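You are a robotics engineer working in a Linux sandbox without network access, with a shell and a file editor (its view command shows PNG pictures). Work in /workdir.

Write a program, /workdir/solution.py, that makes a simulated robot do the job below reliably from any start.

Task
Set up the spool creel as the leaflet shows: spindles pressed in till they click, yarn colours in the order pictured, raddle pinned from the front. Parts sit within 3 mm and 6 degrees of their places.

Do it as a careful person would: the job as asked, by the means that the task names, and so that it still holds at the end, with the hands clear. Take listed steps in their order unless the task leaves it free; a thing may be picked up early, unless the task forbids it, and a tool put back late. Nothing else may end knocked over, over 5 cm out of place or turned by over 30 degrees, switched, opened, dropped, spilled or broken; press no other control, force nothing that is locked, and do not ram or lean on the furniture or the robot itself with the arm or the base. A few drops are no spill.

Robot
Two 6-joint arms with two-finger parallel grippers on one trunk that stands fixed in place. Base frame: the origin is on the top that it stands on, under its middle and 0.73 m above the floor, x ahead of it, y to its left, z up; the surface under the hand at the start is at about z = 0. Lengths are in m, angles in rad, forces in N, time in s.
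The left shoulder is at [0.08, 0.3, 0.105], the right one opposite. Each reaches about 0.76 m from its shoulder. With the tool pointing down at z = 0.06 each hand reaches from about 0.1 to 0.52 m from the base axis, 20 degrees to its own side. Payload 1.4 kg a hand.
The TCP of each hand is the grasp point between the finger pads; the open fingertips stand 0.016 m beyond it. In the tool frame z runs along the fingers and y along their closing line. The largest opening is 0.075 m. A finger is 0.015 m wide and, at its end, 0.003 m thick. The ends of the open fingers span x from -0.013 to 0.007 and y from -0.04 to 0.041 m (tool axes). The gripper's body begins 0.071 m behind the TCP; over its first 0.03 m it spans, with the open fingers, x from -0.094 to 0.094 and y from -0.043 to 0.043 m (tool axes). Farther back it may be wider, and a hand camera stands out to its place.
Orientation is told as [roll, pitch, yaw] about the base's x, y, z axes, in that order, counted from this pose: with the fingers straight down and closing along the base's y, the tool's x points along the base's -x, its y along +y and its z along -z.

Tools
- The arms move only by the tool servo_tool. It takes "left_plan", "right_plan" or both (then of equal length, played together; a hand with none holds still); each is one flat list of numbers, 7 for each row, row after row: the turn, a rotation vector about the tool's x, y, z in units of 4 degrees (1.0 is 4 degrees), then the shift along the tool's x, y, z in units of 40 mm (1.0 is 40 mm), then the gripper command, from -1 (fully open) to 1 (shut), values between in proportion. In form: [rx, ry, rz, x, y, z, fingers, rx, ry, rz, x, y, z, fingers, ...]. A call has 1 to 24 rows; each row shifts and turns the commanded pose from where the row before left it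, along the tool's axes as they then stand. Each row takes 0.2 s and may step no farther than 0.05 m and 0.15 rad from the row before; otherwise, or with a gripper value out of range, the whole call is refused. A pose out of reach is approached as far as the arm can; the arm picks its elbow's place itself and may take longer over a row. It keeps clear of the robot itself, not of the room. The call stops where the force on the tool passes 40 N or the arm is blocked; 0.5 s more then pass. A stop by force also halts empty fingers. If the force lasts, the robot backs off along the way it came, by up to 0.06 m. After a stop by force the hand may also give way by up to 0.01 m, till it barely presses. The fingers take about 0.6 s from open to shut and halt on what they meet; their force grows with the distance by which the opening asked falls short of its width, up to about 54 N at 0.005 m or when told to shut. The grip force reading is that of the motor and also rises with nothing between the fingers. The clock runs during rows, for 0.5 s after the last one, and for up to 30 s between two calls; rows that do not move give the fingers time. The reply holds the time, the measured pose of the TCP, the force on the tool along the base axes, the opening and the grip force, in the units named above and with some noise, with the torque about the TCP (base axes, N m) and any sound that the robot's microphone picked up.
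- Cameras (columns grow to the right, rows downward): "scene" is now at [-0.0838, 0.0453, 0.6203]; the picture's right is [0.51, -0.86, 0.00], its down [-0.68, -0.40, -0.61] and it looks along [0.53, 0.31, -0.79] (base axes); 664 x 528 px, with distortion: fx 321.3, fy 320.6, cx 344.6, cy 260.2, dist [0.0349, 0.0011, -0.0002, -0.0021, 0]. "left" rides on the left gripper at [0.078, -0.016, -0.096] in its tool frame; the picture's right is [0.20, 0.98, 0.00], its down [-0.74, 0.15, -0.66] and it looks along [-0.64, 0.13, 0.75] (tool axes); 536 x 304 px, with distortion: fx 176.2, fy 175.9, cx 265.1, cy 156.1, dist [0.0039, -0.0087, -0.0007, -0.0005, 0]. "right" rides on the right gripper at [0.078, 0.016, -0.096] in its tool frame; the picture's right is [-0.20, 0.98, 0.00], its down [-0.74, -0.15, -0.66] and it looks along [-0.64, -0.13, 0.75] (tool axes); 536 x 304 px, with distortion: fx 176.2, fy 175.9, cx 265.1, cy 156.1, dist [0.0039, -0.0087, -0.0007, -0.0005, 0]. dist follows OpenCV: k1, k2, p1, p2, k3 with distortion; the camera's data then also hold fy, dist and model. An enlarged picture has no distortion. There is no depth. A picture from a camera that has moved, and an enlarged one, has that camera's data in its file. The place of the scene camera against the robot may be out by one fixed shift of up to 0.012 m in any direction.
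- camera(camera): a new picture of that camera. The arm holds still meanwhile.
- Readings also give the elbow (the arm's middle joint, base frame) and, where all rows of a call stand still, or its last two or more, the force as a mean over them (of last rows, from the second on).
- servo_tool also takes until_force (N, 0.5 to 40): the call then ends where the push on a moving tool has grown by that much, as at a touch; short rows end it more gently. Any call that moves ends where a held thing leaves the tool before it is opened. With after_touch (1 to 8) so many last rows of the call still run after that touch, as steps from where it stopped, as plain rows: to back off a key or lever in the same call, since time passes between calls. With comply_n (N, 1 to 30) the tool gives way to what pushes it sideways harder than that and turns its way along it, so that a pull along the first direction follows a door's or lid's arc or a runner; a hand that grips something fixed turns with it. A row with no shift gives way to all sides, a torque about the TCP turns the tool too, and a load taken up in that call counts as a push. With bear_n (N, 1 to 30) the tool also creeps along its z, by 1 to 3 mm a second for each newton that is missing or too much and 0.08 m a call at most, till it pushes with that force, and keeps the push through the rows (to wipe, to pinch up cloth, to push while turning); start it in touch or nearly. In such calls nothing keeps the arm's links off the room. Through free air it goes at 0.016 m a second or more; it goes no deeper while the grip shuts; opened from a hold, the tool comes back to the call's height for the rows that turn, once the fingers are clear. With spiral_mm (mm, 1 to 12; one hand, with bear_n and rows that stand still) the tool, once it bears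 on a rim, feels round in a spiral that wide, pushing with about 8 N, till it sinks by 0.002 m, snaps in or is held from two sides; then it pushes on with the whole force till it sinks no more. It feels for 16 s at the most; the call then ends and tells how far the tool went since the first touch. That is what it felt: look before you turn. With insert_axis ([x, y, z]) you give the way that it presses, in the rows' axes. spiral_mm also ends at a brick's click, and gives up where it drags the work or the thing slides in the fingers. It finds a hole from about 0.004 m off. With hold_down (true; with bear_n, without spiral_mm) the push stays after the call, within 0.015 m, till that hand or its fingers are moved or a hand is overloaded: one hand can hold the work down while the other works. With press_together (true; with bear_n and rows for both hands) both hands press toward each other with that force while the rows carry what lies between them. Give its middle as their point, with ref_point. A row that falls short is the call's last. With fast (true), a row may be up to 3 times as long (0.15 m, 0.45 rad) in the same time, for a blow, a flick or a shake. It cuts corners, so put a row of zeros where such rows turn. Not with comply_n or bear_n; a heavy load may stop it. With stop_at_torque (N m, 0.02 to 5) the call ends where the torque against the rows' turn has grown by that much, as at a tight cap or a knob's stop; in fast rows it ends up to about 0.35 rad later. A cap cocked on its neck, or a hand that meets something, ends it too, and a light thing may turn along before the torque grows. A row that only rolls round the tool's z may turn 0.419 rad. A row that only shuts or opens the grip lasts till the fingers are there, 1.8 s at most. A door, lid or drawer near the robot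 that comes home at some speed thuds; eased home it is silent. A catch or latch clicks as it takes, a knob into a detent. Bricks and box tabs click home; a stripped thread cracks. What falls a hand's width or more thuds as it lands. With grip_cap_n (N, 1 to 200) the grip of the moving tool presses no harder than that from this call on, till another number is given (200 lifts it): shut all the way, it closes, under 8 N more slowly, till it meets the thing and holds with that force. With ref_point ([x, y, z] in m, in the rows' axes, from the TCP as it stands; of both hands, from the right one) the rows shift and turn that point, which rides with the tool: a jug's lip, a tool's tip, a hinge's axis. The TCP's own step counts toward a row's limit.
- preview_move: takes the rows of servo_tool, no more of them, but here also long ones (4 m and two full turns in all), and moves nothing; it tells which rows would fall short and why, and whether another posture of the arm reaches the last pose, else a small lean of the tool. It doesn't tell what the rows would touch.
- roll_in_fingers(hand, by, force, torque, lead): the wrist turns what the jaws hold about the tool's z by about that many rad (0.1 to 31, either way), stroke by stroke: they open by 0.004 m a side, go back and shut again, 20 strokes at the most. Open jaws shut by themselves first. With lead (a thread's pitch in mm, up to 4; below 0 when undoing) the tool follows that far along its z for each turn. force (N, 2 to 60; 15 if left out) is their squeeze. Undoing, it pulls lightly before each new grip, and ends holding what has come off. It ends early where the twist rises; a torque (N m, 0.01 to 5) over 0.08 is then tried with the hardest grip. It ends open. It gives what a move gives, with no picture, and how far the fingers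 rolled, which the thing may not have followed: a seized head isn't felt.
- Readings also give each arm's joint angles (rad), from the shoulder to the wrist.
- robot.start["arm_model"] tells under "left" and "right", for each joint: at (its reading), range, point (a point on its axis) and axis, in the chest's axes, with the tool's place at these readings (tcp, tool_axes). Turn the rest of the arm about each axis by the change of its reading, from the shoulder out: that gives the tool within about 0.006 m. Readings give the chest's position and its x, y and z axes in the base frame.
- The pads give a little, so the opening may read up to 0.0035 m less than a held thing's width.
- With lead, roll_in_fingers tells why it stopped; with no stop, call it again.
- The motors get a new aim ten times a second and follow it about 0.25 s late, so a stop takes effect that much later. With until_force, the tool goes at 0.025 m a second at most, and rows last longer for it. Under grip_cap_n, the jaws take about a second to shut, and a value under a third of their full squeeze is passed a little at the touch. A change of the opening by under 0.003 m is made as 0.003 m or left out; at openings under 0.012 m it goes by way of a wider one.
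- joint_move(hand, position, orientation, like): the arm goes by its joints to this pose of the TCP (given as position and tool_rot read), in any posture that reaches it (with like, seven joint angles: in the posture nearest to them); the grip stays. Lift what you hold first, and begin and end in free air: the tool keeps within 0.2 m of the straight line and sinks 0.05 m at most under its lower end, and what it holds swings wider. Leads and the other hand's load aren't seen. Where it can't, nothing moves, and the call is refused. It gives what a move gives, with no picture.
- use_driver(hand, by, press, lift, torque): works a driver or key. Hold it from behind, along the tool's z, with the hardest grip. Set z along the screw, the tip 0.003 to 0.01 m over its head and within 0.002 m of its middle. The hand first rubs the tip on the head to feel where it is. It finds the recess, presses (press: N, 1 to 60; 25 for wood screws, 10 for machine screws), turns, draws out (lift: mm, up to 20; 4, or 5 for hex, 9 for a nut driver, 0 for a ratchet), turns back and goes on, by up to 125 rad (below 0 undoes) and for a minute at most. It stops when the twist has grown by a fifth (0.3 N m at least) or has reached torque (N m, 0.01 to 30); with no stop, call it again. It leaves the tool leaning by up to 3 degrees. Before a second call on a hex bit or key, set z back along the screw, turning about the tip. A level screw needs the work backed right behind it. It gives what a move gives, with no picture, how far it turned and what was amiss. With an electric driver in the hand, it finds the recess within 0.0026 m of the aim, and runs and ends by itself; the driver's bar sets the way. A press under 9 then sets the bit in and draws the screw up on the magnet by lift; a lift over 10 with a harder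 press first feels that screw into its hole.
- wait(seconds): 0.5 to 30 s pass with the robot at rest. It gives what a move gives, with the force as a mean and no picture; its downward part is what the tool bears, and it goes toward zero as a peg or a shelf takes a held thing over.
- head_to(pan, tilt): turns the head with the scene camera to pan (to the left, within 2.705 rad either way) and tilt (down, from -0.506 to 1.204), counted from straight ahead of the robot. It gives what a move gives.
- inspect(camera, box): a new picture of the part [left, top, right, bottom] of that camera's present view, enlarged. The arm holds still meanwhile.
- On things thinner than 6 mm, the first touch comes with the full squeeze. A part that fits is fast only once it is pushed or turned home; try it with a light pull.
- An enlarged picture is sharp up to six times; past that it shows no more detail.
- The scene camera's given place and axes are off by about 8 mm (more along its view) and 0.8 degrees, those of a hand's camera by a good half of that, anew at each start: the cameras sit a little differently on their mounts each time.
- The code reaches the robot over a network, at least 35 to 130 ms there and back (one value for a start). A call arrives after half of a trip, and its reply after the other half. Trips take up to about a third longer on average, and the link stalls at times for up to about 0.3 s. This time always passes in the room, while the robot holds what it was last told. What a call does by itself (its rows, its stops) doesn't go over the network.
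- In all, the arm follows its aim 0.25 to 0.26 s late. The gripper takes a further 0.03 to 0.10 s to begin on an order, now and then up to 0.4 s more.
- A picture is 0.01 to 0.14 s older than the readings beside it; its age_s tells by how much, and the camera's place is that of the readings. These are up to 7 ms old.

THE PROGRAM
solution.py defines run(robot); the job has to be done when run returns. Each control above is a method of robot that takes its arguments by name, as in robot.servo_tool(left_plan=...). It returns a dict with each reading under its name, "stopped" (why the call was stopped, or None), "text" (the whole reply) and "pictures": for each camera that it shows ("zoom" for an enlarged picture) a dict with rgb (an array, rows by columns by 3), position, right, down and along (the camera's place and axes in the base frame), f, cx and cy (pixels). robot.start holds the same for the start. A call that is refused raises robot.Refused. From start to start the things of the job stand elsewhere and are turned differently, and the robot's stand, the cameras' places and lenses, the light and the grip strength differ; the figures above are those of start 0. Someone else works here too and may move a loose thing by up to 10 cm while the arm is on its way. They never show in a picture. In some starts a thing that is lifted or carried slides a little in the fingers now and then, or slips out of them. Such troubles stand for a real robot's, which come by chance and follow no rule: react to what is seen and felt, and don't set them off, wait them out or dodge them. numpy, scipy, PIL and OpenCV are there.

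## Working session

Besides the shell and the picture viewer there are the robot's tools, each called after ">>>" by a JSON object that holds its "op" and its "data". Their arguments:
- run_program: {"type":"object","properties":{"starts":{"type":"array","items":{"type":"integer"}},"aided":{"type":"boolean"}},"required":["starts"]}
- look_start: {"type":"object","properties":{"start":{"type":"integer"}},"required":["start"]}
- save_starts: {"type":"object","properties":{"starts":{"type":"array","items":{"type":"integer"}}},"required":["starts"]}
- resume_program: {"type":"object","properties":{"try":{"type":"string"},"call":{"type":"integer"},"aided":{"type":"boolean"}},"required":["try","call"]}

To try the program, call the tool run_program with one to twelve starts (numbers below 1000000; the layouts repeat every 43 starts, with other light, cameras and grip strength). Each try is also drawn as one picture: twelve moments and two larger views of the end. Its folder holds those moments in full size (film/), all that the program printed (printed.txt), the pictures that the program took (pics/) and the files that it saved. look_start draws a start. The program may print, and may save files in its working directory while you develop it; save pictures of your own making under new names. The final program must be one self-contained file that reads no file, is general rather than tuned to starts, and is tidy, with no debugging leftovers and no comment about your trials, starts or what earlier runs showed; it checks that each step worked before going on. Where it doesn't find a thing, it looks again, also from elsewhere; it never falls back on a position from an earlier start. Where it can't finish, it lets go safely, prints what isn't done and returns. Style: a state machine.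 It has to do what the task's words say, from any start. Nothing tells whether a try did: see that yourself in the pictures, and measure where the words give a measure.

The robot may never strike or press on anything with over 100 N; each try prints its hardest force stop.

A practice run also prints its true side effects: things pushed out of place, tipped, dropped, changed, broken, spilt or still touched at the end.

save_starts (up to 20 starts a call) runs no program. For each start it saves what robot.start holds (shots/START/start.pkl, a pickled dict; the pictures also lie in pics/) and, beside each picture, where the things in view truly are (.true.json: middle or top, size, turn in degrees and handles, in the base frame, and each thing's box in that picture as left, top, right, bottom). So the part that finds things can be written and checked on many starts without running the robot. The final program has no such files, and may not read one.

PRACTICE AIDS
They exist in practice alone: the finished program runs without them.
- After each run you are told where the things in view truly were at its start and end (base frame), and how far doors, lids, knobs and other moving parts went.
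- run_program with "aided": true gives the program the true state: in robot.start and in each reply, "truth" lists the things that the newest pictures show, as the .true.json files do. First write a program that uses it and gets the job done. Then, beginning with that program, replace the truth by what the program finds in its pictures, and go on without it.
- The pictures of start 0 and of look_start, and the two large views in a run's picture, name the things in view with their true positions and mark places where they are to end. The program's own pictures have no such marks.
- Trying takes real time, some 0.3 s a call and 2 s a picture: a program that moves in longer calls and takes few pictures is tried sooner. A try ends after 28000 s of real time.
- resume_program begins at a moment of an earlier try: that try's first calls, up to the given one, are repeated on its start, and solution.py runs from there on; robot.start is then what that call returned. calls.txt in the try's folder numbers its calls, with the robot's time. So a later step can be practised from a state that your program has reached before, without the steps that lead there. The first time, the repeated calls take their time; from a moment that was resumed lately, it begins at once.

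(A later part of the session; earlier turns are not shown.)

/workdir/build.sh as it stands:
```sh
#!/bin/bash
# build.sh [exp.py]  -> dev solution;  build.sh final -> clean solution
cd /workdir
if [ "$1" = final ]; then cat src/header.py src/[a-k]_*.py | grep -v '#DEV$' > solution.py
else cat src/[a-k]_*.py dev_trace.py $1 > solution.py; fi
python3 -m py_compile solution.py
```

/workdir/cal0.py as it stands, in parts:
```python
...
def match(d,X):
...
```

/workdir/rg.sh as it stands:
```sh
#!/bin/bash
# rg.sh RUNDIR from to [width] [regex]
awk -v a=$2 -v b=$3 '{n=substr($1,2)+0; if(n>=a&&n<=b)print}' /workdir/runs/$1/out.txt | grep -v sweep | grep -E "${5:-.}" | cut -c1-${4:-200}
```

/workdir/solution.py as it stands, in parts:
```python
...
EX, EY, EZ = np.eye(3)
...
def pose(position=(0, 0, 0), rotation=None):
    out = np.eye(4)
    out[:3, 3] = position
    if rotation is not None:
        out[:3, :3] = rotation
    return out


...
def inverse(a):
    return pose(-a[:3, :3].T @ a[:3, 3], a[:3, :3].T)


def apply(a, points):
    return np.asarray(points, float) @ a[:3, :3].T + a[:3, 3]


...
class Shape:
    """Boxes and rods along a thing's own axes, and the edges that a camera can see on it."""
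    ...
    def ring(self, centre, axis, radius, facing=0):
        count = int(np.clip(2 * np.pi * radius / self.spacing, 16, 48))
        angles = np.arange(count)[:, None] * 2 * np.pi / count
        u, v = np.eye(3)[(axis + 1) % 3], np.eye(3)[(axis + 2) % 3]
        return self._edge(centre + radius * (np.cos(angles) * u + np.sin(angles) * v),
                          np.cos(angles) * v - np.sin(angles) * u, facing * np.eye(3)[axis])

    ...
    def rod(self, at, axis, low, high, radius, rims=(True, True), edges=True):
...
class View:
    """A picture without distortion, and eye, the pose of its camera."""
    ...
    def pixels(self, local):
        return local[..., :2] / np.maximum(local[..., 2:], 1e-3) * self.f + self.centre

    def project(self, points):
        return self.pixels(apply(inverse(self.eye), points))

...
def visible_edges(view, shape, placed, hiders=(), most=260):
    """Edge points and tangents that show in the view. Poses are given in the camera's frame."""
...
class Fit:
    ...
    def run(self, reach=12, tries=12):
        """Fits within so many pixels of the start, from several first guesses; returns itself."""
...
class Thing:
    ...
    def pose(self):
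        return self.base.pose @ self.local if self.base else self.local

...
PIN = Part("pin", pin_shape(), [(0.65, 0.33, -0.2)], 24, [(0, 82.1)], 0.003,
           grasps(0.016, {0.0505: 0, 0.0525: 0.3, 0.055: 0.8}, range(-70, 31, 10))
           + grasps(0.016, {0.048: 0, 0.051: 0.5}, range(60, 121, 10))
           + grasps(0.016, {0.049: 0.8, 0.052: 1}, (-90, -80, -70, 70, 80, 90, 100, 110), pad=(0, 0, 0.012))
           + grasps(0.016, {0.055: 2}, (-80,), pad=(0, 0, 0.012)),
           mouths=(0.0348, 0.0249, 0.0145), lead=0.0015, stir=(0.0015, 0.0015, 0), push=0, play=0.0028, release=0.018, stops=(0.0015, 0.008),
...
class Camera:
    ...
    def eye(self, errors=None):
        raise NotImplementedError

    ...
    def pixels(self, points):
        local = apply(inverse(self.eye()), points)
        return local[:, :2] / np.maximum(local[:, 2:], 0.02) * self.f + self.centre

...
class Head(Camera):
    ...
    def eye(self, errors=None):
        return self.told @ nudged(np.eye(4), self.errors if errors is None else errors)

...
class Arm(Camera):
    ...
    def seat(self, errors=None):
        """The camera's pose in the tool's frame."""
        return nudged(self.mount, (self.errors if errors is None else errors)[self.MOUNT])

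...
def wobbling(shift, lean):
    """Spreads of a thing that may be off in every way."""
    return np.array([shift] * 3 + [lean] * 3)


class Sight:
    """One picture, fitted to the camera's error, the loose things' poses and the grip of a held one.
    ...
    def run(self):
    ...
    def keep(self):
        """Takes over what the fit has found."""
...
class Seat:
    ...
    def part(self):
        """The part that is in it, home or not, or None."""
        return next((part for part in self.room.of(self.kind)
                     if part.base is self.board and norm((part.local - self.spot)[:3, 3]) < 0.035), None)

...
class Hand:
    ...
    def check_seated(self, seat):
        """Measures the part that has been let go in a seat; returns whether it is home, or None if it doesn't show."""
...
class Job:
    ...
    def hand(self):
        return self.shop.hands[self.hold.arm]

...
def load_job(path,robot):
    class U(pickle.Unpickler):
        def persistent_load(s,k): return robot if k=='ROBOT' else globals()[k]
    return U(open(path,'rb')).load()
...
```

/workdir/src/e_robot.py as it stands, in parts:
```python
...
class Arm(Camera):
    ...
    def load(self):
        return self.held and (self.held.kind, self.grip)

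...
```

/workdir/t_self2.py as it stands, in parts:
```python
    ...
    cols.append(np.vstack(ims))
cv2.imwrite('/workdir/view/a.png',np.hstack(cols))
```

```bash
cd /workdir; cp -r src src_bak3; cat t_pin.py | head -30; cat ck.py; cat stub.py | head -20; ls runs/047_*/cs*.pkl | wc -l; cat ed.py; sed -n 1,143p src/c_vision.py
```

```text
for f in 'a_geom b_body c_vision d_kit e_robot f_plan'.split(): exec(open(f'/workdir/src/{f}.py').read())
exec(open('stub.py').read())
import time,sys
class R: pass
seen=set()
for s in range(43):
    r=R(); r.start=pickle.load(open(f'shots/{s}/start.pkl','rb'))
    arms=[Arm(r,'left'),Arm(r,'right')]; room=Room(arms); B,room.things=true_things(s)
    key=tuple(B[:2,3].round(2))
    if key in seen: continue
    seen.add(key)
    for a in arms: a.q=np.r_[a.sign*2.3,0.2,0,1.0,0,0]
    room.things=[t for t in room.things if t.kind not in (SPOOL,SPINDLE,POST,RADDLE)]
    room.things+=[Thing(SPINDLE,B@flat_pose(*h,0,0.01)) for h in HOLES]+[Thing(SPOOL,B@flat_pose(*h,0,0.034)) for h in HOLES]+[Thing(POST,B@flat_pose(*h,0,0.008)) for h in SOCKETS]+[Thing(RADDLE,B@flat_pose(-0.062,0,0,0.061))]
    of=lambda k:[t for t in room.things if t.kind is k]
    fix=[t for t in room.things if t.kind in(BOARD,RACK,BLOCK,RESTS)]
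    def tl(g): return round(np.degrees(np.arctan2(-g.tool[2,0],-g.tool[2,2])))
    def show(O):
        d={}
        for o in O:
            if np.isfinite(o.cost): k=o.arm.name[0].upper()+str(tl(o.grasp)); d[k]=min(d.get(k,99),o.cost+o.grasp.cost)
        return d
    P=[show(room.options(p,Place(p.pose,p.pose[:3,2]*0.043,fix),True)) for p in of(PIN)]
    print(s,key,'pick',[' '.join(p) for p in P] if '-v' in sys.argv else '')
    for h in SOCKETS:
        D=show(room.options(of(PIN)[0],Place(B@pose((-0.042,h[1],0.081),turn(-EY*90*DEG)),-EX*0.043,of(POST)+of(RADDLE)),False))
        print('    y=%.3f'%(h[1]+key[1]),' '.join('%s:%.1f%s'%(k,v,'*'*sum(k in p for p in P)) for k,v in D.items()))
"""python3 ck.py RUNDIR callno [filter]: why a seat has no grasp, from a saved job"""
import sys,glob
ARGS=sys.argv[1:]; sys.argv=sys.argv[:1]
exec(open('/workdir/why.py').read())
def load(d,n):
    f=max((f for f in glob.glob(f'/workdir/runs/{d}/ck*.pkl') if int(f[-8:-4])<=n)); job,name,_=load_job(f,None); return job
def culprit(room,arm,q,opening,load=None,skip=(),seats=()):
    q=np.atleast_2d(q); base=room.clearance(arm,q,opening,load,skip,seats).min()
    c=room.clutter; room.clutter=None; nc=room.clearance(arm,q,opening,load,skip,seats).min(); free=room.clearance(arm,q,opening,load,room.things,seats).min()
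    if nc>base+1e-6: r='clutter'
    elif free<=base+1e-6:
        low=min((apply(arm.tool(x),finger_balls(opening)[:,:3])[:,2]-finger_balls(opening)[:,3]).min() for x in q); r='table' if low<=base+1e-5 else 'self'
    else: r=min((t for t in room.things if t not in skip),key=lambda t:room.clearance(arm,q,opening,load,[u for u in room.things if u is not t],seats).min()).name
    room.clutter=c; return '%s %.1f'%(r,base*1000)
if ARGS:
    job=load(ARGS[0],int(ARGS[1])); print(job.seat.name,[(t.name,(t.middle*1000).round().tolist()) for t in job.room.things if t.kind in(job.seat.kind,RESTS,LEAFLET,BLOCK)])
    import re; table(job,lambda g:re.search(ARGS[2] if len(ARGS)>2 else '.',describe(g)))
import json,pickle
def truth(s):
    T={}
    for c in ['scene','left','right']:
        for t in json.load(open(f'/workdir/shots/{s%43}/pics/000_{c}.true.json'))['things']: T[(t['name'],tuple(t['centre']))]=t
    return list(T.values())
def true_things(s):
    T=truth(s); s%=43
    pin=[t['centre'] for t in T if t['name']=='locking pin']
    bx=pin[0][0]+0.062; by=round((pin[0][1]+0.353-0.01)/0.05)*0.05+0.01 if len(pin)==2 or s!=99 else 0
    B=flat_pose(bx,by)
    out=[Thing(k,B@flat_pose(x,y)) for k,x,y in [(BOARD,0,0),(RACK,.055,-.3),(RACK,.125,-.3),(HOLDER,-.065,-.2575),(BLOCK,-.0575,-.38),(RESTS,.15,0)]]
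    out+=[Thing(SPINDLE,B@flat_pose(x,y,0,0.004)) for x in (.055,.125) for y in (-.23,-.3,-.37)]
    out+=[Thing(PIN,B@pose((-0.0368,y,0.028),turn(EY*-92*DEG))) for y in (-.353,-.407)]
    for t in T:
        c=np.array(t['centre'])
        if 'warp' in t['name']: out.append(Thing(SPOOL,flat_pose(c[0],c[1]))); out[-1].colour=t['name'].split()[0]
        if 'raddle' in t['name']: out.append(Thing(RADDLE,flat_pose(c[0],c[1],(t['yaw']+90)*DEG,c[2]-0.025)))
        if 'post' in t['name'] and t['tilt']==0: out.append(Thing(POST,flat_pose(c[0],c[1],(t['yaw']+90)*DEG)))
    return B,out
50
def sub(p,*pairs):
    p='/workdir/src/'+p; s=open(p).read()
    for a,b in zip(pairs[::2],pairs[1::2]):
        assert a in s,(p,a)
        s=s.replace(a,b)
    open(p,'w').write(s)
def between(p,a,b,new):
    p='/workdir/src/'+p; s=open(p).read(); i=s.index(a); j=s.index(b,i) if b else len(s); open(p,'w').write(s[:i]+new+s[j:])


# ----------------------------------------------------------------------------------------------
# Pictures, and fitting the edges of known shapes to them
# ----------------------------------------------------------------------------------------------

def camera_pose(picture):
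    axes = np.array([picture["right"], picture["down"], picture["along"]], float).T
    return pose(picture["position"], Rotation.from_matrix(axes).as_matrix())


class View:
    """A picture without distortion, and eye, the pose of its camera."""

    def __init__(self, rgb, f, centre, eye):
        self.rgb, self.f, self.centre, self.eye = np.ascontiguousarray(rgb), f, np.array(centre), eye
        self.size = np.array(self.rgb.shape[1::-1])
        self.smooth = cv2.GaussianBlur(self.rgb.astype(np.float32), (0, 0), 0.7)

    def pixels(self, local):
        return local[..., :2] / np.maximum(local[..., 2:], 1e-3) * self.f + self.centre

    def project(self, points):
        return self.pixels(apply(inverse(self.eye), points))

    def inside(self, pixels, border=3):
        return ((pixels > border) & (pixels < self.size - 1 - border)).all(-1)

    def rays(self, pixels):
        flat = (np.asarray(pixels, float) - self.centre) / self.f
        return np.concatenate([flat, np.ones_like(flat[..., :1])], -1) @ self.eye[:3, :3].T

    def on_level(self, pixels, z):
        rays = self.rays(pixels)
        return self.eye[:3, 3] + rays * (z - self.eye[2, 3]) / np.minimum(rays[..., 2:], -1e-3)

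    def sample(self, pixels, image=None):
        """Values of the image at an array of pixels of any shape."""
        image = self.smooth if image is None else image
        flat = pixels.reshape(-1, 2).astype(np.float32)
        grid = np.pad(flat, ((0, 512 - len(flat) % 512), (0, 0))).reshape(-1, 512, 2)
        values = cv2.remap(image, grid, None, cv2.INTER_LINEAR, borderMode=cv2.BORDER_REPLICATE)
        return values.reshape(-1, *image.shape[2:])[:len(flat)].reshape(pixels.shape[:-1] + image.shape[2:])


def visible_edges(view, shape, placed, hiders=(), most=260):
    """Edge points and tangents that show in the view. Poses are given in the camera's frame."""
    eye = inverse(placed)[:3, 3]
    points, tangents = shape.edges_from(eye)
    local = apply(placed, points)
    keep = (local[:, 2] > 0.02) & (view is None or view.inside(view.pixels(local)))
    keep &= norm(np.cross(tangents, unit(points - eye)), 1) > 0.15
    points, tangents, local = points[keep], tangents[keep], local[keep]
    keep = shape.first_hit(eye, points, -0.0002) > 1 - 0.0008 / norm(local, 1)
    for other, other_placed, grow in hiders:
        back = inverse(other_placed)
        keep &= other.first_hit(back[:3, 3], apply(back, local), grow) > 1 - 0.004 / norm(local, 1)
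    chosen = np.flatnonzero(keep)
    if len(chosen) > most:
        chosen = chosen[np.linspace(0, len(chosen) - 1, most).astype(int)]
    return points[chosen], tangents[chosen]


def edge_normals(view, placed, points, tangents):
    pixels = view.pixels(apply(placed, points))
    along = unit(view.pixels(apply(placed, points + 1e-4 * tangents)) - pixels)
    return pixels, along[:, ::-1] * (1, -1)


def edge_candidates(view, pixels, normals, reach, count=3):
    """Offsets along the normals of the clearest edges within reach, and how clear each is (0..1)."""
    steps = np.arange(-reach - 2, reach + 3)
    aside = np.array([-1.5, 0, 1.5])[:, None, None, None] * (normals[:, ::-1] * (1, -1))[:, None]
    where = pixels[:, None] + steps[:, None] * normals[:, None]
    colours = view.sample(where + aside).mean(0)
    level = (colours[:, 3:-1] + colours[:, 1:-3]).mean(2) / 2 + 50
    slope = norm(colours[:, 2:] - colours[:, :-2], 2)
    before, middle, after = slope[:, :-2], slope[:, 1:-1], slope[:, 2:]
    peaks = np.where((middle > before) & (middle >= after) & view.inside(where[:, 2:-2], 1), middle / level, 0)
    offsets = steps[2:-2] + 0.5 * (before - after) / np.minimum(before - 2 * middle + after, -1e-6)
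    order = np.argsort(-peaks, 1)[:, :count]
    clear = np.clip((np.take_along_axis(peaks, order, 1) - 0.03) / 0.12, 0, 1)
    return np.take_along_axis(offsets, order, 1), clear


class Fit:
    """Finds the parameters at which the edges of shapes lie on the edges in pictures.

    scene(x) lists (view, shape, the shape's pose in the camera's frame, hiders) for parameters x,
    which are expected about zero with the given covariance.
    """

    def __init__(self, scene, covariance, start=None):
        self.scene, self.prior = scene, np.linalg.inv(covariance)
        self.x = np.zeros(len(covariance)) if start is None else np.array(start, float)
        self.covariance, self.information = covariance, np.zeros_like(covariance)
        self.support, self.counts = [], []

    def _measure(self, reach):
        terms = self.scene(self.x)
        moved = [self.scene(self.x + 1e-5 * e) for e in np.eye(len(self.x))]
        found = []
        for k, (view, shape, placed, hiders) in enumerate(terms):
            points, tangents = visible_edges(view, shape, placed, hiders)
            pixels, normals = edge_normals(view, placed, points, tangents)
            slopes = [((view.pixels(apply(m[k][2], points)) - pixels) * normals).sum(1) / 1e-5 for m in moved]
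            found.append((np.array(slopes).T, *edge_candidates(view, pixels, normals, reach)))
        self.counts = [len(f[0]) for f in found]
        return [np.vstack(part) for part in zip(*found)]

    def _best_step(self, slopes, offsets, clear, widths, step):
        for width in widths:
            misses = offsets - (slopes @ step)[:, None]
            weights = clear * np.exp(-0.5 * (misses / width) ** 2)
            weights /= weights.sum(1, keepdims=True) + 0.3
            noise = 4 * max(width, 1.0) ** 2
            information = slopes.T @ (weights.sum(1)[:, None] * slopes) / noise
            pull = slopes.T @ (weights * offsets).sum(1) / noise - self.prior @ self.x
            step = np.linalg.solve(information + self.prior, pull)
        misses = offsets - (slopes @ step)[:, None]
        hits = (clear * np.exp(-0.5 * (misses / 1.2) ** 2)).max(1)
        score = hits.sum() - 0.5 * (self.x + step) @ self.prior @ (self.x + step)
        return score, step, information, hits

    def run(self, reach=12, tries=12):
        """Fits within so many pixels of the start, from several first guesses; returns itself."""
        random = np.random.default_rng(0)
        for stage, now in enumerate((reach, max(4, reach // 3), 3)):
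            slopes, offsets, clear = self._measure(int(now))
            if not len(slopes):
                self.support = [0.0] * len(self.counts)
                return self
            zero = np.zeros(len(self.x))
            results = [self._best_step(slopes, offsets, clear, np.geomspace(now / 2, 0.8, 8), zero)]
            for _ in range(tries if stage == 0 else 0):
                guess = random.multivariate_normal(zero, self.covariance)
                guess *= min(1, 0.5 * now / (np.std(slopes @ guess) + 1e-9))
                results.append(self._best_step(slopes, offsets, clear, np.geomspace(max(now / 4, 1), 0.8, 8), guess))
            self.score, step, self.information, hits = max(results, key=lambda r: r[0])
            self.x = self.x + step
        self.covariance = np.linalg.inv(self.information + self.prior)
        self.support = [float(h.mean()) if len(h) else 0.0 for h in np.split(hits, np.cumsum(self.counts)[:-1])]
        return self
```

```bash
cd /workdir; ./build.sh; cat > t_cs.py <<'E'
import sys,glob,re,os
os.chdir('/tmp')
exec(open('/workdir/solution.py').read())
def trace_check(*a): pass
SHOW='-s' in sys.argv
if not SHOW:
    def trace_sight(*a): pass
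L=[]
def note(*a): L.append(' '.join(map(str,a)))
def truth_at(d,n,y):
    last={}
    for l in open(d+'/out.txt'):
        m=re.match(r'\[(\d+) .*true (locking pin|forked post) \[(.*)\] (\S+) (\S+)',l)
        if m and int(m[1])<=n+1:
            c=np.array(m[3].split(),float)
            if abs(c[1]-y)<25 and c[2]>45: last[m[2]]=c
    return last
for f in sorted(glob.glob('/workdir/runs/%s/cs*.pkl'%sys.argv[1])):
    job,_,n=load_job(f,None); hand,seat,raw=job.dbg
    views=[View(*r) for r in raw]; hand.views=lambda c:views
    L.clear()
    try: r=hand.check_seated(seat)
    except Setback as e: r=e
    T=truth_at(os.path.dirname(f),n['call'],seat.pose()[1,3]*1000)
    t=T['forked post'][0]-5.5-T['locking pin'][0] if len(T)==2 else np.nan
    print(f[-24:-4].split('start')[1],'true %.1f'%t,r,'|',[l for l in L if l.startswith('FINAL')][-1:],flush=True)
E
time python3 t_cs.py '047_*' | cut -c1-120
```

```text
126/cs0261 true 2.5 True | ['FINAL pin 0.73 [-1.92 -0.64  1.71] [ 0.    0.59 -1.14]']
21/cs0279 true 9.5 False | ['FINAL pin 0.66 [ 2.37 -0.49  9.05] [ 0.   -2.33  0.77]']
21/cs0295 true 8.5 False | ['FINAL pin 0.66 [ 1.84 -0.28  7.64] [ 0.   -2.04  1.02]']
21/cs0310 true 7.5 False | ['FINAL pin 0.66 [ 2.01 -0.26  7.16] [ 0.   -2.04  1.1 ]']
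21/cs0326 true 6.5 False | ['FINAL pin 0.67 [ 1.85 -0.46  6.46] [ 0.   -1.88  0.67]']
21/cs0341 true 6.5 False | ['FINAL pin 0.65 [ 2.28 -0.77  6.08] [-0.   -1.94  0.  ]']
21/cs0357 true 5.5 False | ['FINAL pin 0.66 [ 2.19 -0.97  5.62] [ 0.   -1.87 -0.4 ]']
21/cs0373 true 4.5 False | ['FINAL pin 0.64 [ 2.04 -1.03  5.02] [ 0.   -1.76 -0.73]']
21/cs0388 true 3.5 False | ['FINAL pin 0.64 [ 1.53 -0.91  4.48] [-0.   -1.41 -0.66]']
21/cs0402 true 3.5 False | ['FINAL pin 0.66 [ 2.33 -0.92  4.27] [-0.   -1.91 -0.95]']
27/cs0444 true 0.5 False | ['FINAL pin 0.62 [ 3.57 -1.22  3.38] [-0.   -1.9   0.25]']
27/cs0461 true 1.5 False | ['FINAL pin 0.66 [3.2  2.44 3.63] [-0.   -2.    2.38]']
27/cs0477 true 1.5 False | ['FINAL pin 0.62 [2.74 0.38 3.31] [-0.   -1.81  2.16]']
27/cs0490 true 1.5 False | ['FINAL pin 0.63 [ 4.29 -1.1   3.75] [ 0.   -1.85  1.58]']
27/cs0502 true 1.5 False | ['FINAL pin 0.66 [3.21 2.18 3.67] [ 0.   -2.14  2.41]']
27/cs0515 true 1.5 False | ['FINAL pin 0.60 [2.73 0.48 3.25] [-0.   -1.7   2.21]']
27/cs0528 true 1.5 False | ['FINAL pin 0.62 [ 4.35 -1.02  3.8 ] [-0.   -1.88  1.84]']
27/cs0542 true 1.5 False | ['FINAL pin 0.60 [2.77 0.26 3.29] [ 0.   -1.88  1.97]']
27/cs0556 true 1.5 False | ['FINAL pin 0.62 [ 4.12 -1.19  3.59] [ 0.   -1.86  1.13]']
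46/cs0619 true 5.5 False | ['FINAL pin 0.58 [ 0.85  0.11 17.39] [ 0.   -0.96  0.18]']
46/cs0648 true 1.5 False | ['FINAL pin 0.61 [ 3.3   1.5  10.59] [ 0.   -2.49  0.86]']
46/cs0676 true 2.5 False | ['FINAL pin 0.57 [-2.01  2.32  8.17] [ 0.  -0.6  0.1]']
46/cs0702 true -0.5 False | ['FINAL pin 0.56 [-1.61  2.28  8.45] [ 0.   -0.67 -0.98]']
46/cs0729 true 0.5 False | ['FINAL pin 0.57 [-1.75  2.37  8.52] [ 0.   -0.57 -0.89]']
46/cs0756 true 2.5 False | ['FINAL pin 0.56 [-1.51  2.64  9.11] [ 0.   -0.6  -0.88]']
46/cs0783 true 1.5 False | ['FINAL pin 0.58 [-1.57  2.25  8.6 ] [ 0.   -0.62 -1.03]']
46/cs0810 true -2.5 False | ['FINAL pin 0.55 [-1.71  2.18  8.53] [-0.   -0.42 -0.95]']
49/cs0537 true 14.5 False | ['FINAL pin 0.61 [ 0.27 -0.21 12.57] [-0.   -0.67 -1.65]']
49/cs0552 true 3.5 True | ['FINAL pin 0.55 [0.25 0.03 1.09] [-0.   -0.74 -0.46]']
52/cs0262 true 12.5 False | ['FINAL pin 0.61 [ 0.38 -0.17 12.71] [-0.   -0.38 -0.93]']
52/cs0277 true 8.5 False | ['FINAL pin 0.68 [ 2.52 -0.25 10.27] [-0.   -2.56 -3.77]']
52/cs0289 true 6.5 False | ['FINAL pin 0.66 [ 2.25 -0.45  8.17] [ 0.   -2.13 -3.53]']
52/cs0306 true 5.5 False | ['FINAL pin 0.62 [ 1.55 -0.6   6.76] [-0.   -1.62 -3.15]']
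52/cs0322 true 5.5 False | ['FINAL pin 0.65 [2.91 0.35 6.97] [-0.   -2.53 -1.68]']
52/cs0334 true 4.5 False | ['FINAL pin 0.65 [ 2.53 -0.3   5.81] [-0.   -1.86 -2.66]']
52/cs0348 true 4.5 False | ['FINAL pin 0.63 [ 0.49 -0.84  3.9 ] [-0.   -0.77 -1.99]']
52/cs0360 true 3.5 False | ['FINAL pin 0.68 [0.93 0.95 3.86] [-0.   -1.44 -1.93]']
52/cs0374 true 1.5 False | ['FINAL pin 0.71 [3.62 0.32 3.7 ] [-0.   -2.28 -1.21]']
54/cs0223 true 2.5 False | ['FINAL pin 0.63 [ 2.5  -1.32  2.85] [ 0.   -1.47 -0.46]']
54/cs0235 true 1.5 True | ['FINAL pin 0.64 [ 2.19 -1.22  2.71] [ 0.   -1.35 -0.43]']
54/cs0289 true 1.5 False | ['FINAL pin 0.69 [ 2.6  -0.97  3.31] [ 0.   -1.79 -1.57]']
54/cs0303 true 0.5 False | ['FINAL pin 0.70 [ 2.11 -2.32  3.88] [-0.   -1.92 -1.26]']
54/cs0315 true 1.5 False | ['FINAL pin 0.68 [ 2.89 -0.57  3.21] [ 0.   -1.8   0.75]']
54/cs0328 true 0.5 False | ['FINAL pin 0.67 [ 2.71 -0.03  3.05] [ 0.   -1.68  1.74]']
54/cs0343 true 1.5 False | ['FINAL pin 0.69 [ 2.9  -0.36  3.17] [-0.   -2.02  1.11]']
54/cs0358 true 1.5 False | ['FINAL pin 0.67 [ 2.62 -0.06  2.95] [ 0.  -1.8  1.6]']
54/cs0370 true 1.5 False | ['FINAL pin 0.66 [ 2.49 -0.11  2.83] [ 0.   -1.8   1.75]']
54/cs0382 true 1.5 True | ['FINAL pin 0.67 [ 2.45 -0.16  2.75] [ 0.   -1.87  1.67]']
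56/cs0262 true 2.5 True | ['FINAL pin 0.55 [ 0.48 -0.14  1.41] [-0.   -0.75 -0.16]']
78/cs0338 true 1.5 True | ['FINAL pin 0.60 [ 0.29 -0.64  2.35] [-0.   -0.73  0.54]']
real	0m42.155s
user	0m42.126s
sys	0m0.144s
```

```bash
cd /workdir; cat > t_cs2.py <<'E'
import sys,glob,re,os
os.chdir('/tmp')
exec(open('/workdir/solution.py').read())
def trace_check(*a): pass
def trace_sight(*a): pass
ims=[]
for a in sys.argv[1:]:
    job,_,n=load_job('/workdir/runs/%s.pkl'%a,None); hand,seat,raw=job.dbg
    views=[View(*r) for r in raw]; hand.views=lambda c:views
    hand.check_seated(seat); v=views[1]; k=3
    c=v.project(seat.part.middle); im0=cv2.resize(v.rgb,None,fx=k,fy=k,interpolation=cv2.INTER_CUBIC); im=im0.copy()
    for t in (seat.part,seat.under[0].part,seat.under[1].part):
        P=inverse(v.eye)@t.pose
        pts,_=visible_edges(v,t.kind.shape,P,[(o.kind.shape,inverse(v.eye)@o.pose,0.0002) for o in job.room.things if o is not t],600)
        for u in v.pixels(apply(P,pts)): cv2.circle(im,tuple((((u+.5)*k-.5)*16).astype(int).tolist()),16,(0,255,255) if t is seat.part else (0,255,0),-1,cv2.LINE_AA,4)
    cut=lambda i:cv2.getRectSubPix(i,(560,480),tuple((c*k).tolist()))
    ims.append(np.vstack([cut(im0),cut(im)])); print(v.f,apply(inverse(seat.pose()),v.eye[:3,3]))
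cv2.imwrite('/workdir/view/a.png',np.hstack(ims)[:,:,::-1])
E
python3 t_cs2.py 047_start27/cs0461 047_start46/cs0702 047_start54/cs0328
```

```text
890.9 [0.11 0.09 0.18]
841.8 [0.06 0.12 0.18]
767.8 [ 0.14 -0.    0.17]
```

View /workdir/view/a.png

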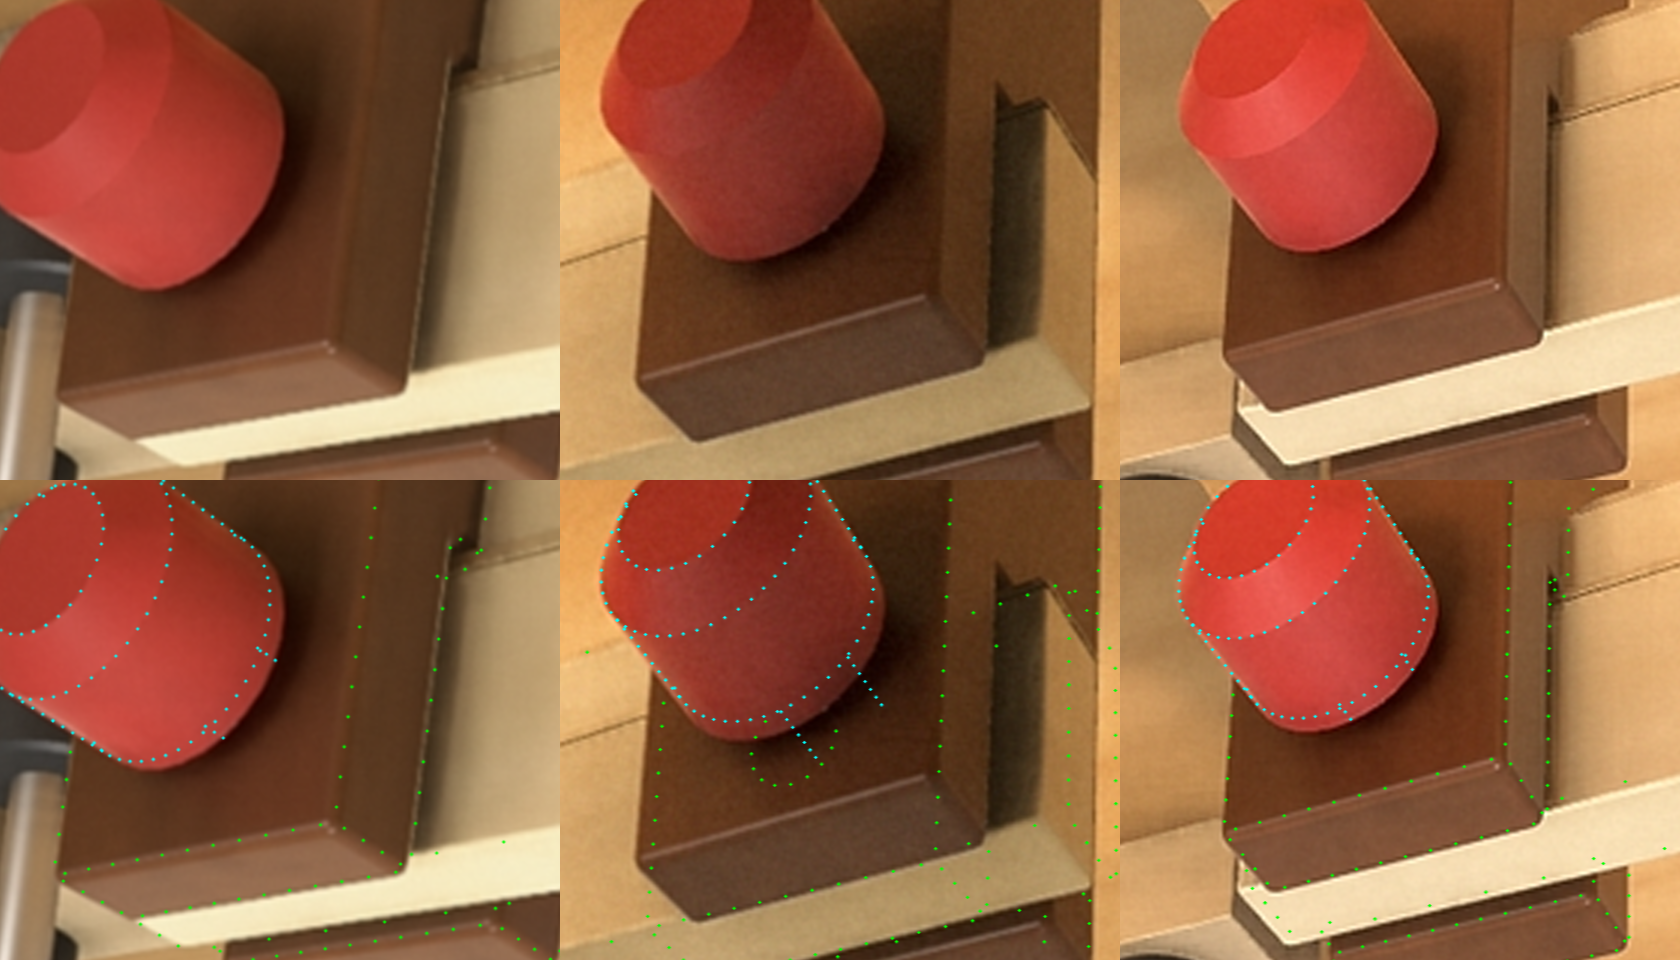

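```bash
cd /workdir; python3 - <<'E'
import cv2,numpy as np
ims=[]
for d,n in (('047_start52',44),('047_start52',49),('047_start49',0),):
    if n: 
        im=cv2.imread(f'runs/{d}/fit{n:03d}.jpg'); print(im.shape); ims.append(im[:,im.shape[1]//2:])
cv2.imwrite('view/a.png',np.hstack(ims))
E
grep -n "pin" runs/047_start49/out.txt | grep "CHOOSE" ; grep -n "pic.* pin " runs/047_start49/out.txt | cut -c1-90 | head -12
```

```text
(459, 1608, 3)
(459, 1608, 3)
396:[359 470s] CHOOSE shift pin block left tilt 15 w25 at [ 0.  0. 41.] cost 1.3 via35,20:20.0>4.2
418:[403 537s] CHOOSE shift pin block left tilt 15 w25 at [ 0.  0. 41.] cost 1.3 via35,20:20.0>4.2
433:[447 599s] CHOOSE right pin left tilt 90 w16 at [-9.  0. 52.] cost 5.0 
618:[552 726s] CHOOSE shift pin block left tilt 15 w25 at [ 0.  0. 41.] cost 1.3 via35,20:20.0>4.0
641:[594 781s] CHOOSE shift pin block left tilt 15 w25 at [ 0.  0. 41.] cost 1.5 via40,0:20.0>4.0
661:[633 834s] CHOOSE shift pin block left tilt 15 w25 at [ 0.  0. 41.] cost 1.3 via35,20:20.0>4.0
436:[450 606s]    pic 82 l f152 r11 pin 0.79/102 base 0.63/37 holder 0.82/260 block 0.80/2
438:[453 608s]    pic 83 l f152 r8 pin 0.77/97 holder 0.80/260 block 0.85/216 | [ 0.1  0.2
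441:[458 612s]    pic 84 l f152 r8 pin 0.79/87 holder 0.79/260 block 0.85/217 | [-0.2  0.5
446:[462 616s]    pic 85 l f152 r8 pin 0.63/163 holder 0.99/110 block 0.87/164 | [ 0.4 -0.
458:[468 628s]    pic 86 l f152 r9 post 0.75/104 pin 0.59/162 base 0.99/38 | [ 0.6  0.3 -0
461:[471 629s]    pic 87 l f152 r8 post 0.77/96 pin 0.54/154 base 0.98/45 | [-0.6 -0.4 -0.
469:[476 632s]    pic 88 l f152 r8 post 0.81/136 pin 0.50/143 base 0.99/42 | [ 0.2  0.2  0
476:[479 638s]    pic 89 l f152 r8 post 0.74/158 pin 0.55/137 base 0.93/10 | [-0.8 -0.4 -0
488:[486 644s]    pic 90 l f152 r8 post 0.77/155 pin 0.54/144 base 0.99/43 | [ 1.1  0.9  0
494:[489 649s]    pic 91 l f152 r8 post 0.77/149 pin 0.57/138 base 0.81/11 | [-1.8 -1.   0
502:[494 653s]    pic 92 l f152 r8 post 0.81/140 pin 0.55/143 base 0.97/40 | [ 0.9  0.4  0
508:[497 658s]    pic 93 l f152 r8 post 0.64/160 pin 0.57/127 base 0.96/12 | [ 0.5  0.1  1
```

View /workdir/view/a.png

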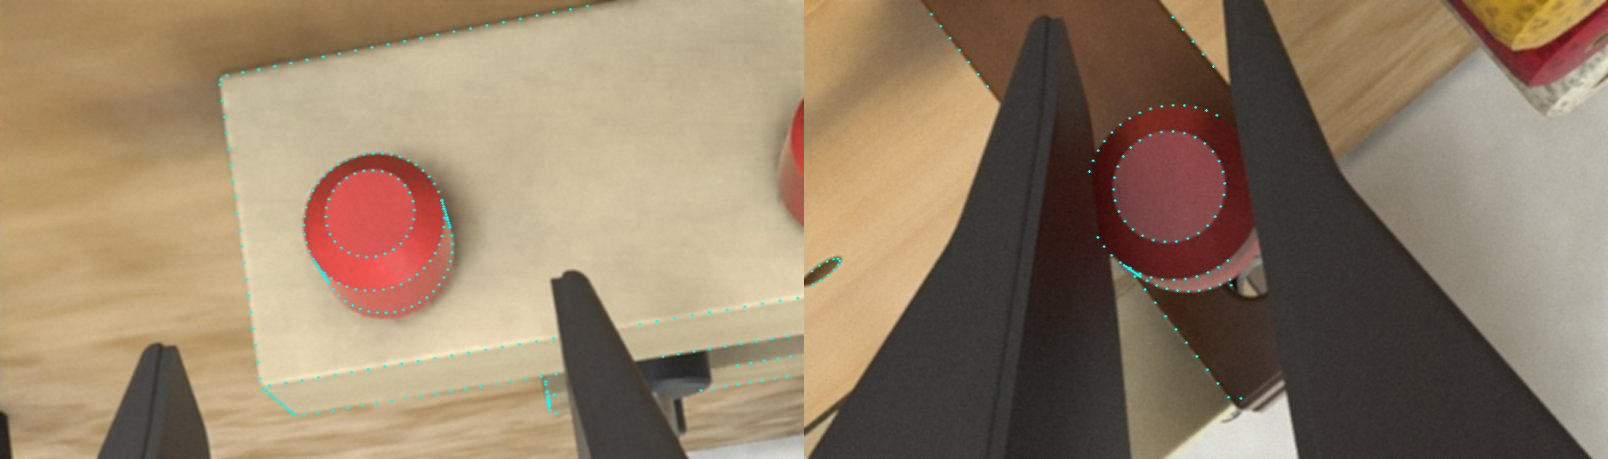

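```bash
cd /workdir; python3 - <<'E'
import cv2,numpy as np
ims=[]
for d,n in (('047_start49',85),('047_start49',86),):
    if n: 
        im=cv2.imread(f'runs/{d}/fit{n:03d}.jpg'); print(im.shape); ims.append(im[:,im.shape[1]//2:])
cv2.imwrite('view/a.png',np.hstack(ims))
E
```

```text
(459, 1608, 3)
(459, 1608, 3)
```

View /workdir/view/a.png

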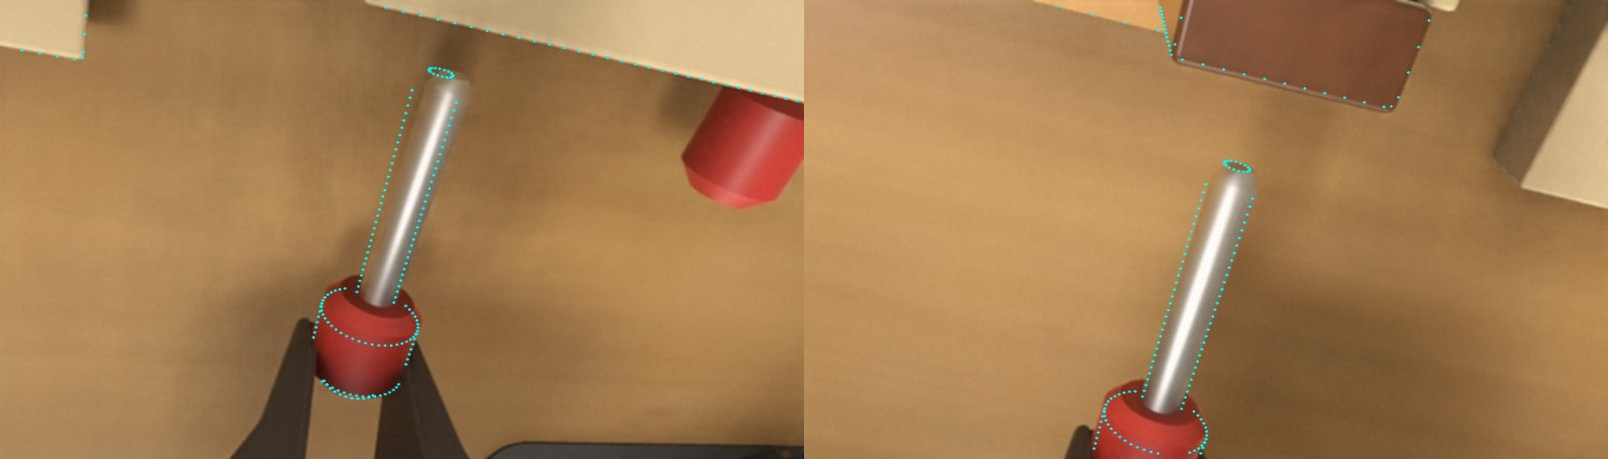

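```bash
cd /workdir; cat > t_cs3.py <<'E'
import sys,glob,re,os
os.chdir('/tmp')
exec(open('/workdir/solution.py').read())
def trace_check(*a): pass
def trace_sight(*a): pass
def note(*a): pass
F=['27/cs0461','27/cs0444','54/cs0328','54/cs0235','52/cs0262','52/cs0306','21/cs0279','21/cs0402','56/cs0262','78/cs0338','49/cs0552','126/cs0261']
for z0,r,z1 in [(.0378,.0079,.048),(.036,.0079,.048),(.035,.0079,.048),(.034,.0079,.048),(.033,.0079,.048),(.035,.008,.048),(.035,.0078,.048),(.035,.008,.0478),(.035,.008,.0483)]:
    shape = Shape(0.001).rod((0, 0), 2, 0.0025, z0, 0.003, (False, False)).rod((0, 0), 2, z0, z1, r)
    shape.rod((0, 0), 2, 0, 0.0025, 0.0016, edges=False).rod((0, 0), 2, z0, 0.051, 0.0049, edges=False)
    PIN.shape=shape.ring((0, 0, 0), 2, 0.0016).ring((0, 0, 0.051), 2, 0.0049,1)
    R=[]
    for a in F:
        job,_,n=load_job('/workdir/runs/047_start%s.pkl'%a,None); hand,seat,raw=job.dbg
        views=[View(*r) for r in raw]; hand.views=lambda c:views
        hand.check_seated(seat)
        s=Sight(job.room,hand.arm,views,{seat.part:wobbling(0.001,0.02)*(1,1,1,0,1,1),seat.under[0].part:wobbling(.0005,.03)},marks=[seat.board]).run(); s.keep()
        R.append([s.close_support[seat.part],s.close_support[seat.under[0].part],*(apply(inverse(seat.pose())@seat.part.pose,EZ*.04)-EZ*.04)*1000])
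    R=np.array(R); print(z0,r,z1,R.mean(0),R[:,4].round(1),flush=True)
E
time python3 t_cs3.py
```

```text
0.0378 0.0079 0.048 [ 0.63  0.77  0.63 -0.35  4.23] [ 3.7  3.4  2.9  2.8 11.2  6.9  9.3  4.2  1.4  2.4  1.   1.6]
0.036 0.0079 0.048 [ 0.8   0.78  0.03 -0.27  3.79] [ 2.7  2.3  2.1  2.  10.9  6.7  8.9  3.6  1.4  2.4  1.   1.6]
0.035 0.0079 0.048 [ 0.69  0.77 -1.38  0.01  3.15] [ 1.4  0.9  1.3  0.3 10.   5.7  7.8  2.6  2.7  2.2  0.9  1.8]
0.034 0.0079 0.048 [ 0.71  0.78 -0.68 -0.18  3.46] [ 3.   2.   1.8  1.8 10.3  3.   8.6  3.5  1.4  3.5  0.9  1.7]
0.033 0.0079 0.048 [ 0.72  0.79 -0.91 -0.03  3.17] [2.  0.9 1.6 0.2 9.5 6.1 8.3 3.  1.5 2.4 0.9 1.7]
0.035 0.008 0.048 [ 0.71  0.77 -1.95  0.1   2.77] [ 0.6  1.2  0.7 -0.5  9.4  5.4  7.1  2.1  2.4  2.   0.9  1.8]
0.035 0.0078 0.048 [ 0.67  0.78 -1.16 -0.2   3.58] [ 3.   1.6  1.9  1.1 10.4  5.9  8.   3.2  2.7  2.4  1.   1.7]
0.035 0.008 0.0478 [ 0.72  0.77 -1.4   0.65  2.89] [ 1.3  1.3  0.8 -0.2  9.5  5.4  7.2  2.2  2.4  2.2  0.5  2.1]
0.035 0.008 0.0483 [ 0.67  0.76 -2.15  0.22  2.49] [ 0.6  0.  -0.5 -0.7  9.5  5.4  6.4  1.1  2.4  3.   1.4  1.4]
real	1m22.880s
user	1m22.840s
sys	0m0.228s
```

```bash
cd /workdir; python3 - <<'E'
import json
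T=json.load(open('shots/0/pics/000_scene.true.json'))
print(T.keys())
for t in T['things']:
    if 'pin' in t['name'] or 'post' in t['name']: print(t)
E
grep -h "true locking\|true forked" runs/047_start54/out.txt | awk '{n=substr($1,2)+0; if(n>=284&&n<=330)print}' | cut -c1-80 | tail -42
```

```text
dict_keys(['time_s', 'things'])
{'name': 'forked post', 'centre': [0.45, -0.089, 0.043], 'size': [0.024, 0.03, 0.086], 'yaw': 79.0, 'tilt': 0, 'foot_top_z': [0.0, 0.086], 'box': [507, 265, 538, 298]}
{'name': 'forked post', 'centre': [0.247, -0.087, 0.043], 'size': [0.024, 0.03, 0.086], 'yaw': 136.0, 'tilt': 0, 'foot_top_z': [0.0, 0.086], 'box': [480, 345, 516, 378]}
{'name': 'locking pin', 'centre': [0.246, 0.007, 0.028], 'size': [0.016, 0.016, 0.051], 'yaw': -90.0, 'tilt': 93, 'foot_top_z': [0.018, 0.037], 'box': [435, 330, 449, 355]}
{'name': 'locking pin', 'centre': [0.246, -0.047, 0.028], 'size': [0.016, 0.016, 0.051], 'yaw': -90.0, 'tilt': 93, 'foot_top_z': [0.018, 0.037], 'box': [462, 344, 476, 369]}
{'name': 'spool spindle', 'centre': [0.363, 0.13, 0.057], 'size': [0.024, 0.024, 0.107], 'yaw': -90.0, 'tilt': 0, 'foot_top_z': [0.003, 0.11], 'box': [404, 251, 417, 280]}
{'name': 'spool spindle', 'centre': [0.363, 0.06, 0.057], 'size': [0.024, 0.024, 0.107], 'yaw': -90.0, 'tilt': 0, 'foot_top_z': [0.003, 0.11], 'box': [432, 264, 450, 294]}
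{'name': 'spool spindle', 'centre': [0.363, -0.01, 0.057], 'size': [0.024, 0.024, 0.107], 'yaw': -90.0, 'tilt': 0, 'foot_top_z': [0.003, 0.11], 'box': [463, 279, 485, 309]}
{'name': 'spool spindle', 'centre': [0.433, 0.13, 0.057], 'size': [0.024, 0.024, 0.107], 'yaw': -90.0, 'tilt': 0, 'foot_top_z': [0.003, 0.11], 'box': [416, 230, 429, 260]}
{'name': 'spool spindle', 'centre': [0.433, 0.06, 0.057], 'size': [0.024, 0.024, 0.107], 'yaw': -90.0, 'tilt': 0, 'foot_top_z': [0.003, 0.11], 'box': [443, 242, 461, 272]}
[285 377s]    true locking pin [239. 125.  81.] -93.0 92
[298 392s]    true forked post [246. 124.  51.] -90.0 0
[298 392s]    true locking pin [240. 124.  81.] -92.0 92
[299 395s]    true locking pin [240. 125.  81.] -93.0 92
[310 407s]    true forked post [247. 124.  51.] -90.0 1
[310 407s]    true locking pin [241. 124.  81.] -91.0 91
[311 410s]    true locking pin [240. 124.  81.] -91.0 92
[323 425s]    true forked post [246. 124.  51.] -90.0 1
[324 428s]    true locking pin [240. 124.  81.] -90.0 92
```

```bash
cd /workdir; ./rg.sh 047_start46 590 710 110 "true (fork|lock|radd|creel)|RES|FINAL|PUSH|CHOOSE|SETB" | awk 'NR%1==0' | head -70
```

```text
[591 660s]    true raddle [245. 155.  86.] -89.0 0
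[591 660s]    true locking pin [227. 289.  82.] -89.0 91
[593 666s] RES pin 4 above -2.8 OUT
[594 666s]    true locking pin [226. 290.  81.] -89.0 92
[595 667s]    true locking pin [226. 289.  81.] -89.0 92
[596 668s]    true forked post [241. 290.  53.] 91.0 3
[596 668s]    true locking pin [224. 288.  83.] -88.0 91
[597 669s]    true locking pin [224. 289.  81.] -88.0 91
[598 670s]    true locking pin [224. 288.  81.] -88.0 91
[601 671s]    true forked post [239. 289.  53.] 92.0 4
[601 671s]    true forked post [246.  19.  52.] -88.0 3
[601 671s]    true raddle [243. 153.  87.] -89.0 1
[601 671s]    true locking pin [226. 286.  83.] -88.0 89
[603 677s] RES pin 5 above -3.7 IN
[604 677s]    true forked post [240. 289.  53.] 92.0 4
[604 677s]    true raddle [244. 152.  87.] -89.0 2
[604 677s]    true locking pin [227. 286.  84.] -88.0 88
[605 679s]    true raddle [244. 153.  87.] -89.0 2
[605 679s]    true locking pin [227. 286.  83.] -88.0 88
[606 680s]    true raddle [243. 153.  87.] -89.0 2
[610 682s]    true forked post [238. 291.  51.] 91.0 0
[610 682s]    true forked post [246.  21.  51.] -88.0 0
[610 682s]    true raddle [241. 157.  85.] -88.0 0
[611 685s]    true raddle [241. 156.  85.] -88.0 0
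[619 713s] FINAL pin 0.58 [ 0.85  0.11 17.39] [ 0.   -0.96  0.18]
[619 713s] PUSH left pin right tilt -75 w0 at [ 6.  0. 64.] cost 3.0
[637 750s]    true raddle [242. 157.  85.] -88.0 0
[637 750s]    true locking pin [231. 291.  81.] -90.0 92
[638 754s]    true locking pin [231. 291.  81.] -88.0 92
[648 787s] FINAL pin 0.61 [ 3.3   1.5  10.59] [ 0.   -2.49  0.86]
[648 787s] PUSH left pin right tilt -75 w0 at [ 6.  0. 64.] cost 3.3
[665 823s]    true forked post [240. 291.  52.] 92.0 3
[665 823s]    true forked post [246.  21.  51.] -89.0 0
[665 823s]    true raddle [244. 157.  86.] -89.0 2
[665 823s]    true locking pin [235. 291.  82.] -89.0 87
[666 827s]    true locking pin [232. 291.  81.] -89.0 90
[676 861s] FINAL pin 0.57 [-2.01  2.32  8.17] [ 0.  -0.6  0.1]
[676 861s] PUSH left pin right tilt -75 w0 at [ 6.  0. 64.] cost 3.0
[691 894s]    true forked post [240. 292.  52.] 91.0 3
[691 894s]    true raddle [244. 158.  86.] -89.0 2
[691 894s]    true locking pin [235. 293.  82.] -90.0 89
[702 932s] FINAL pin 0.56 [-1.61  2.28  8.45] [ 0.   -0.67 -0.98]
[702 932s] PUSH left pin right tilt -75 w0 at [ 6.  0. 64.] cost 2.9
```

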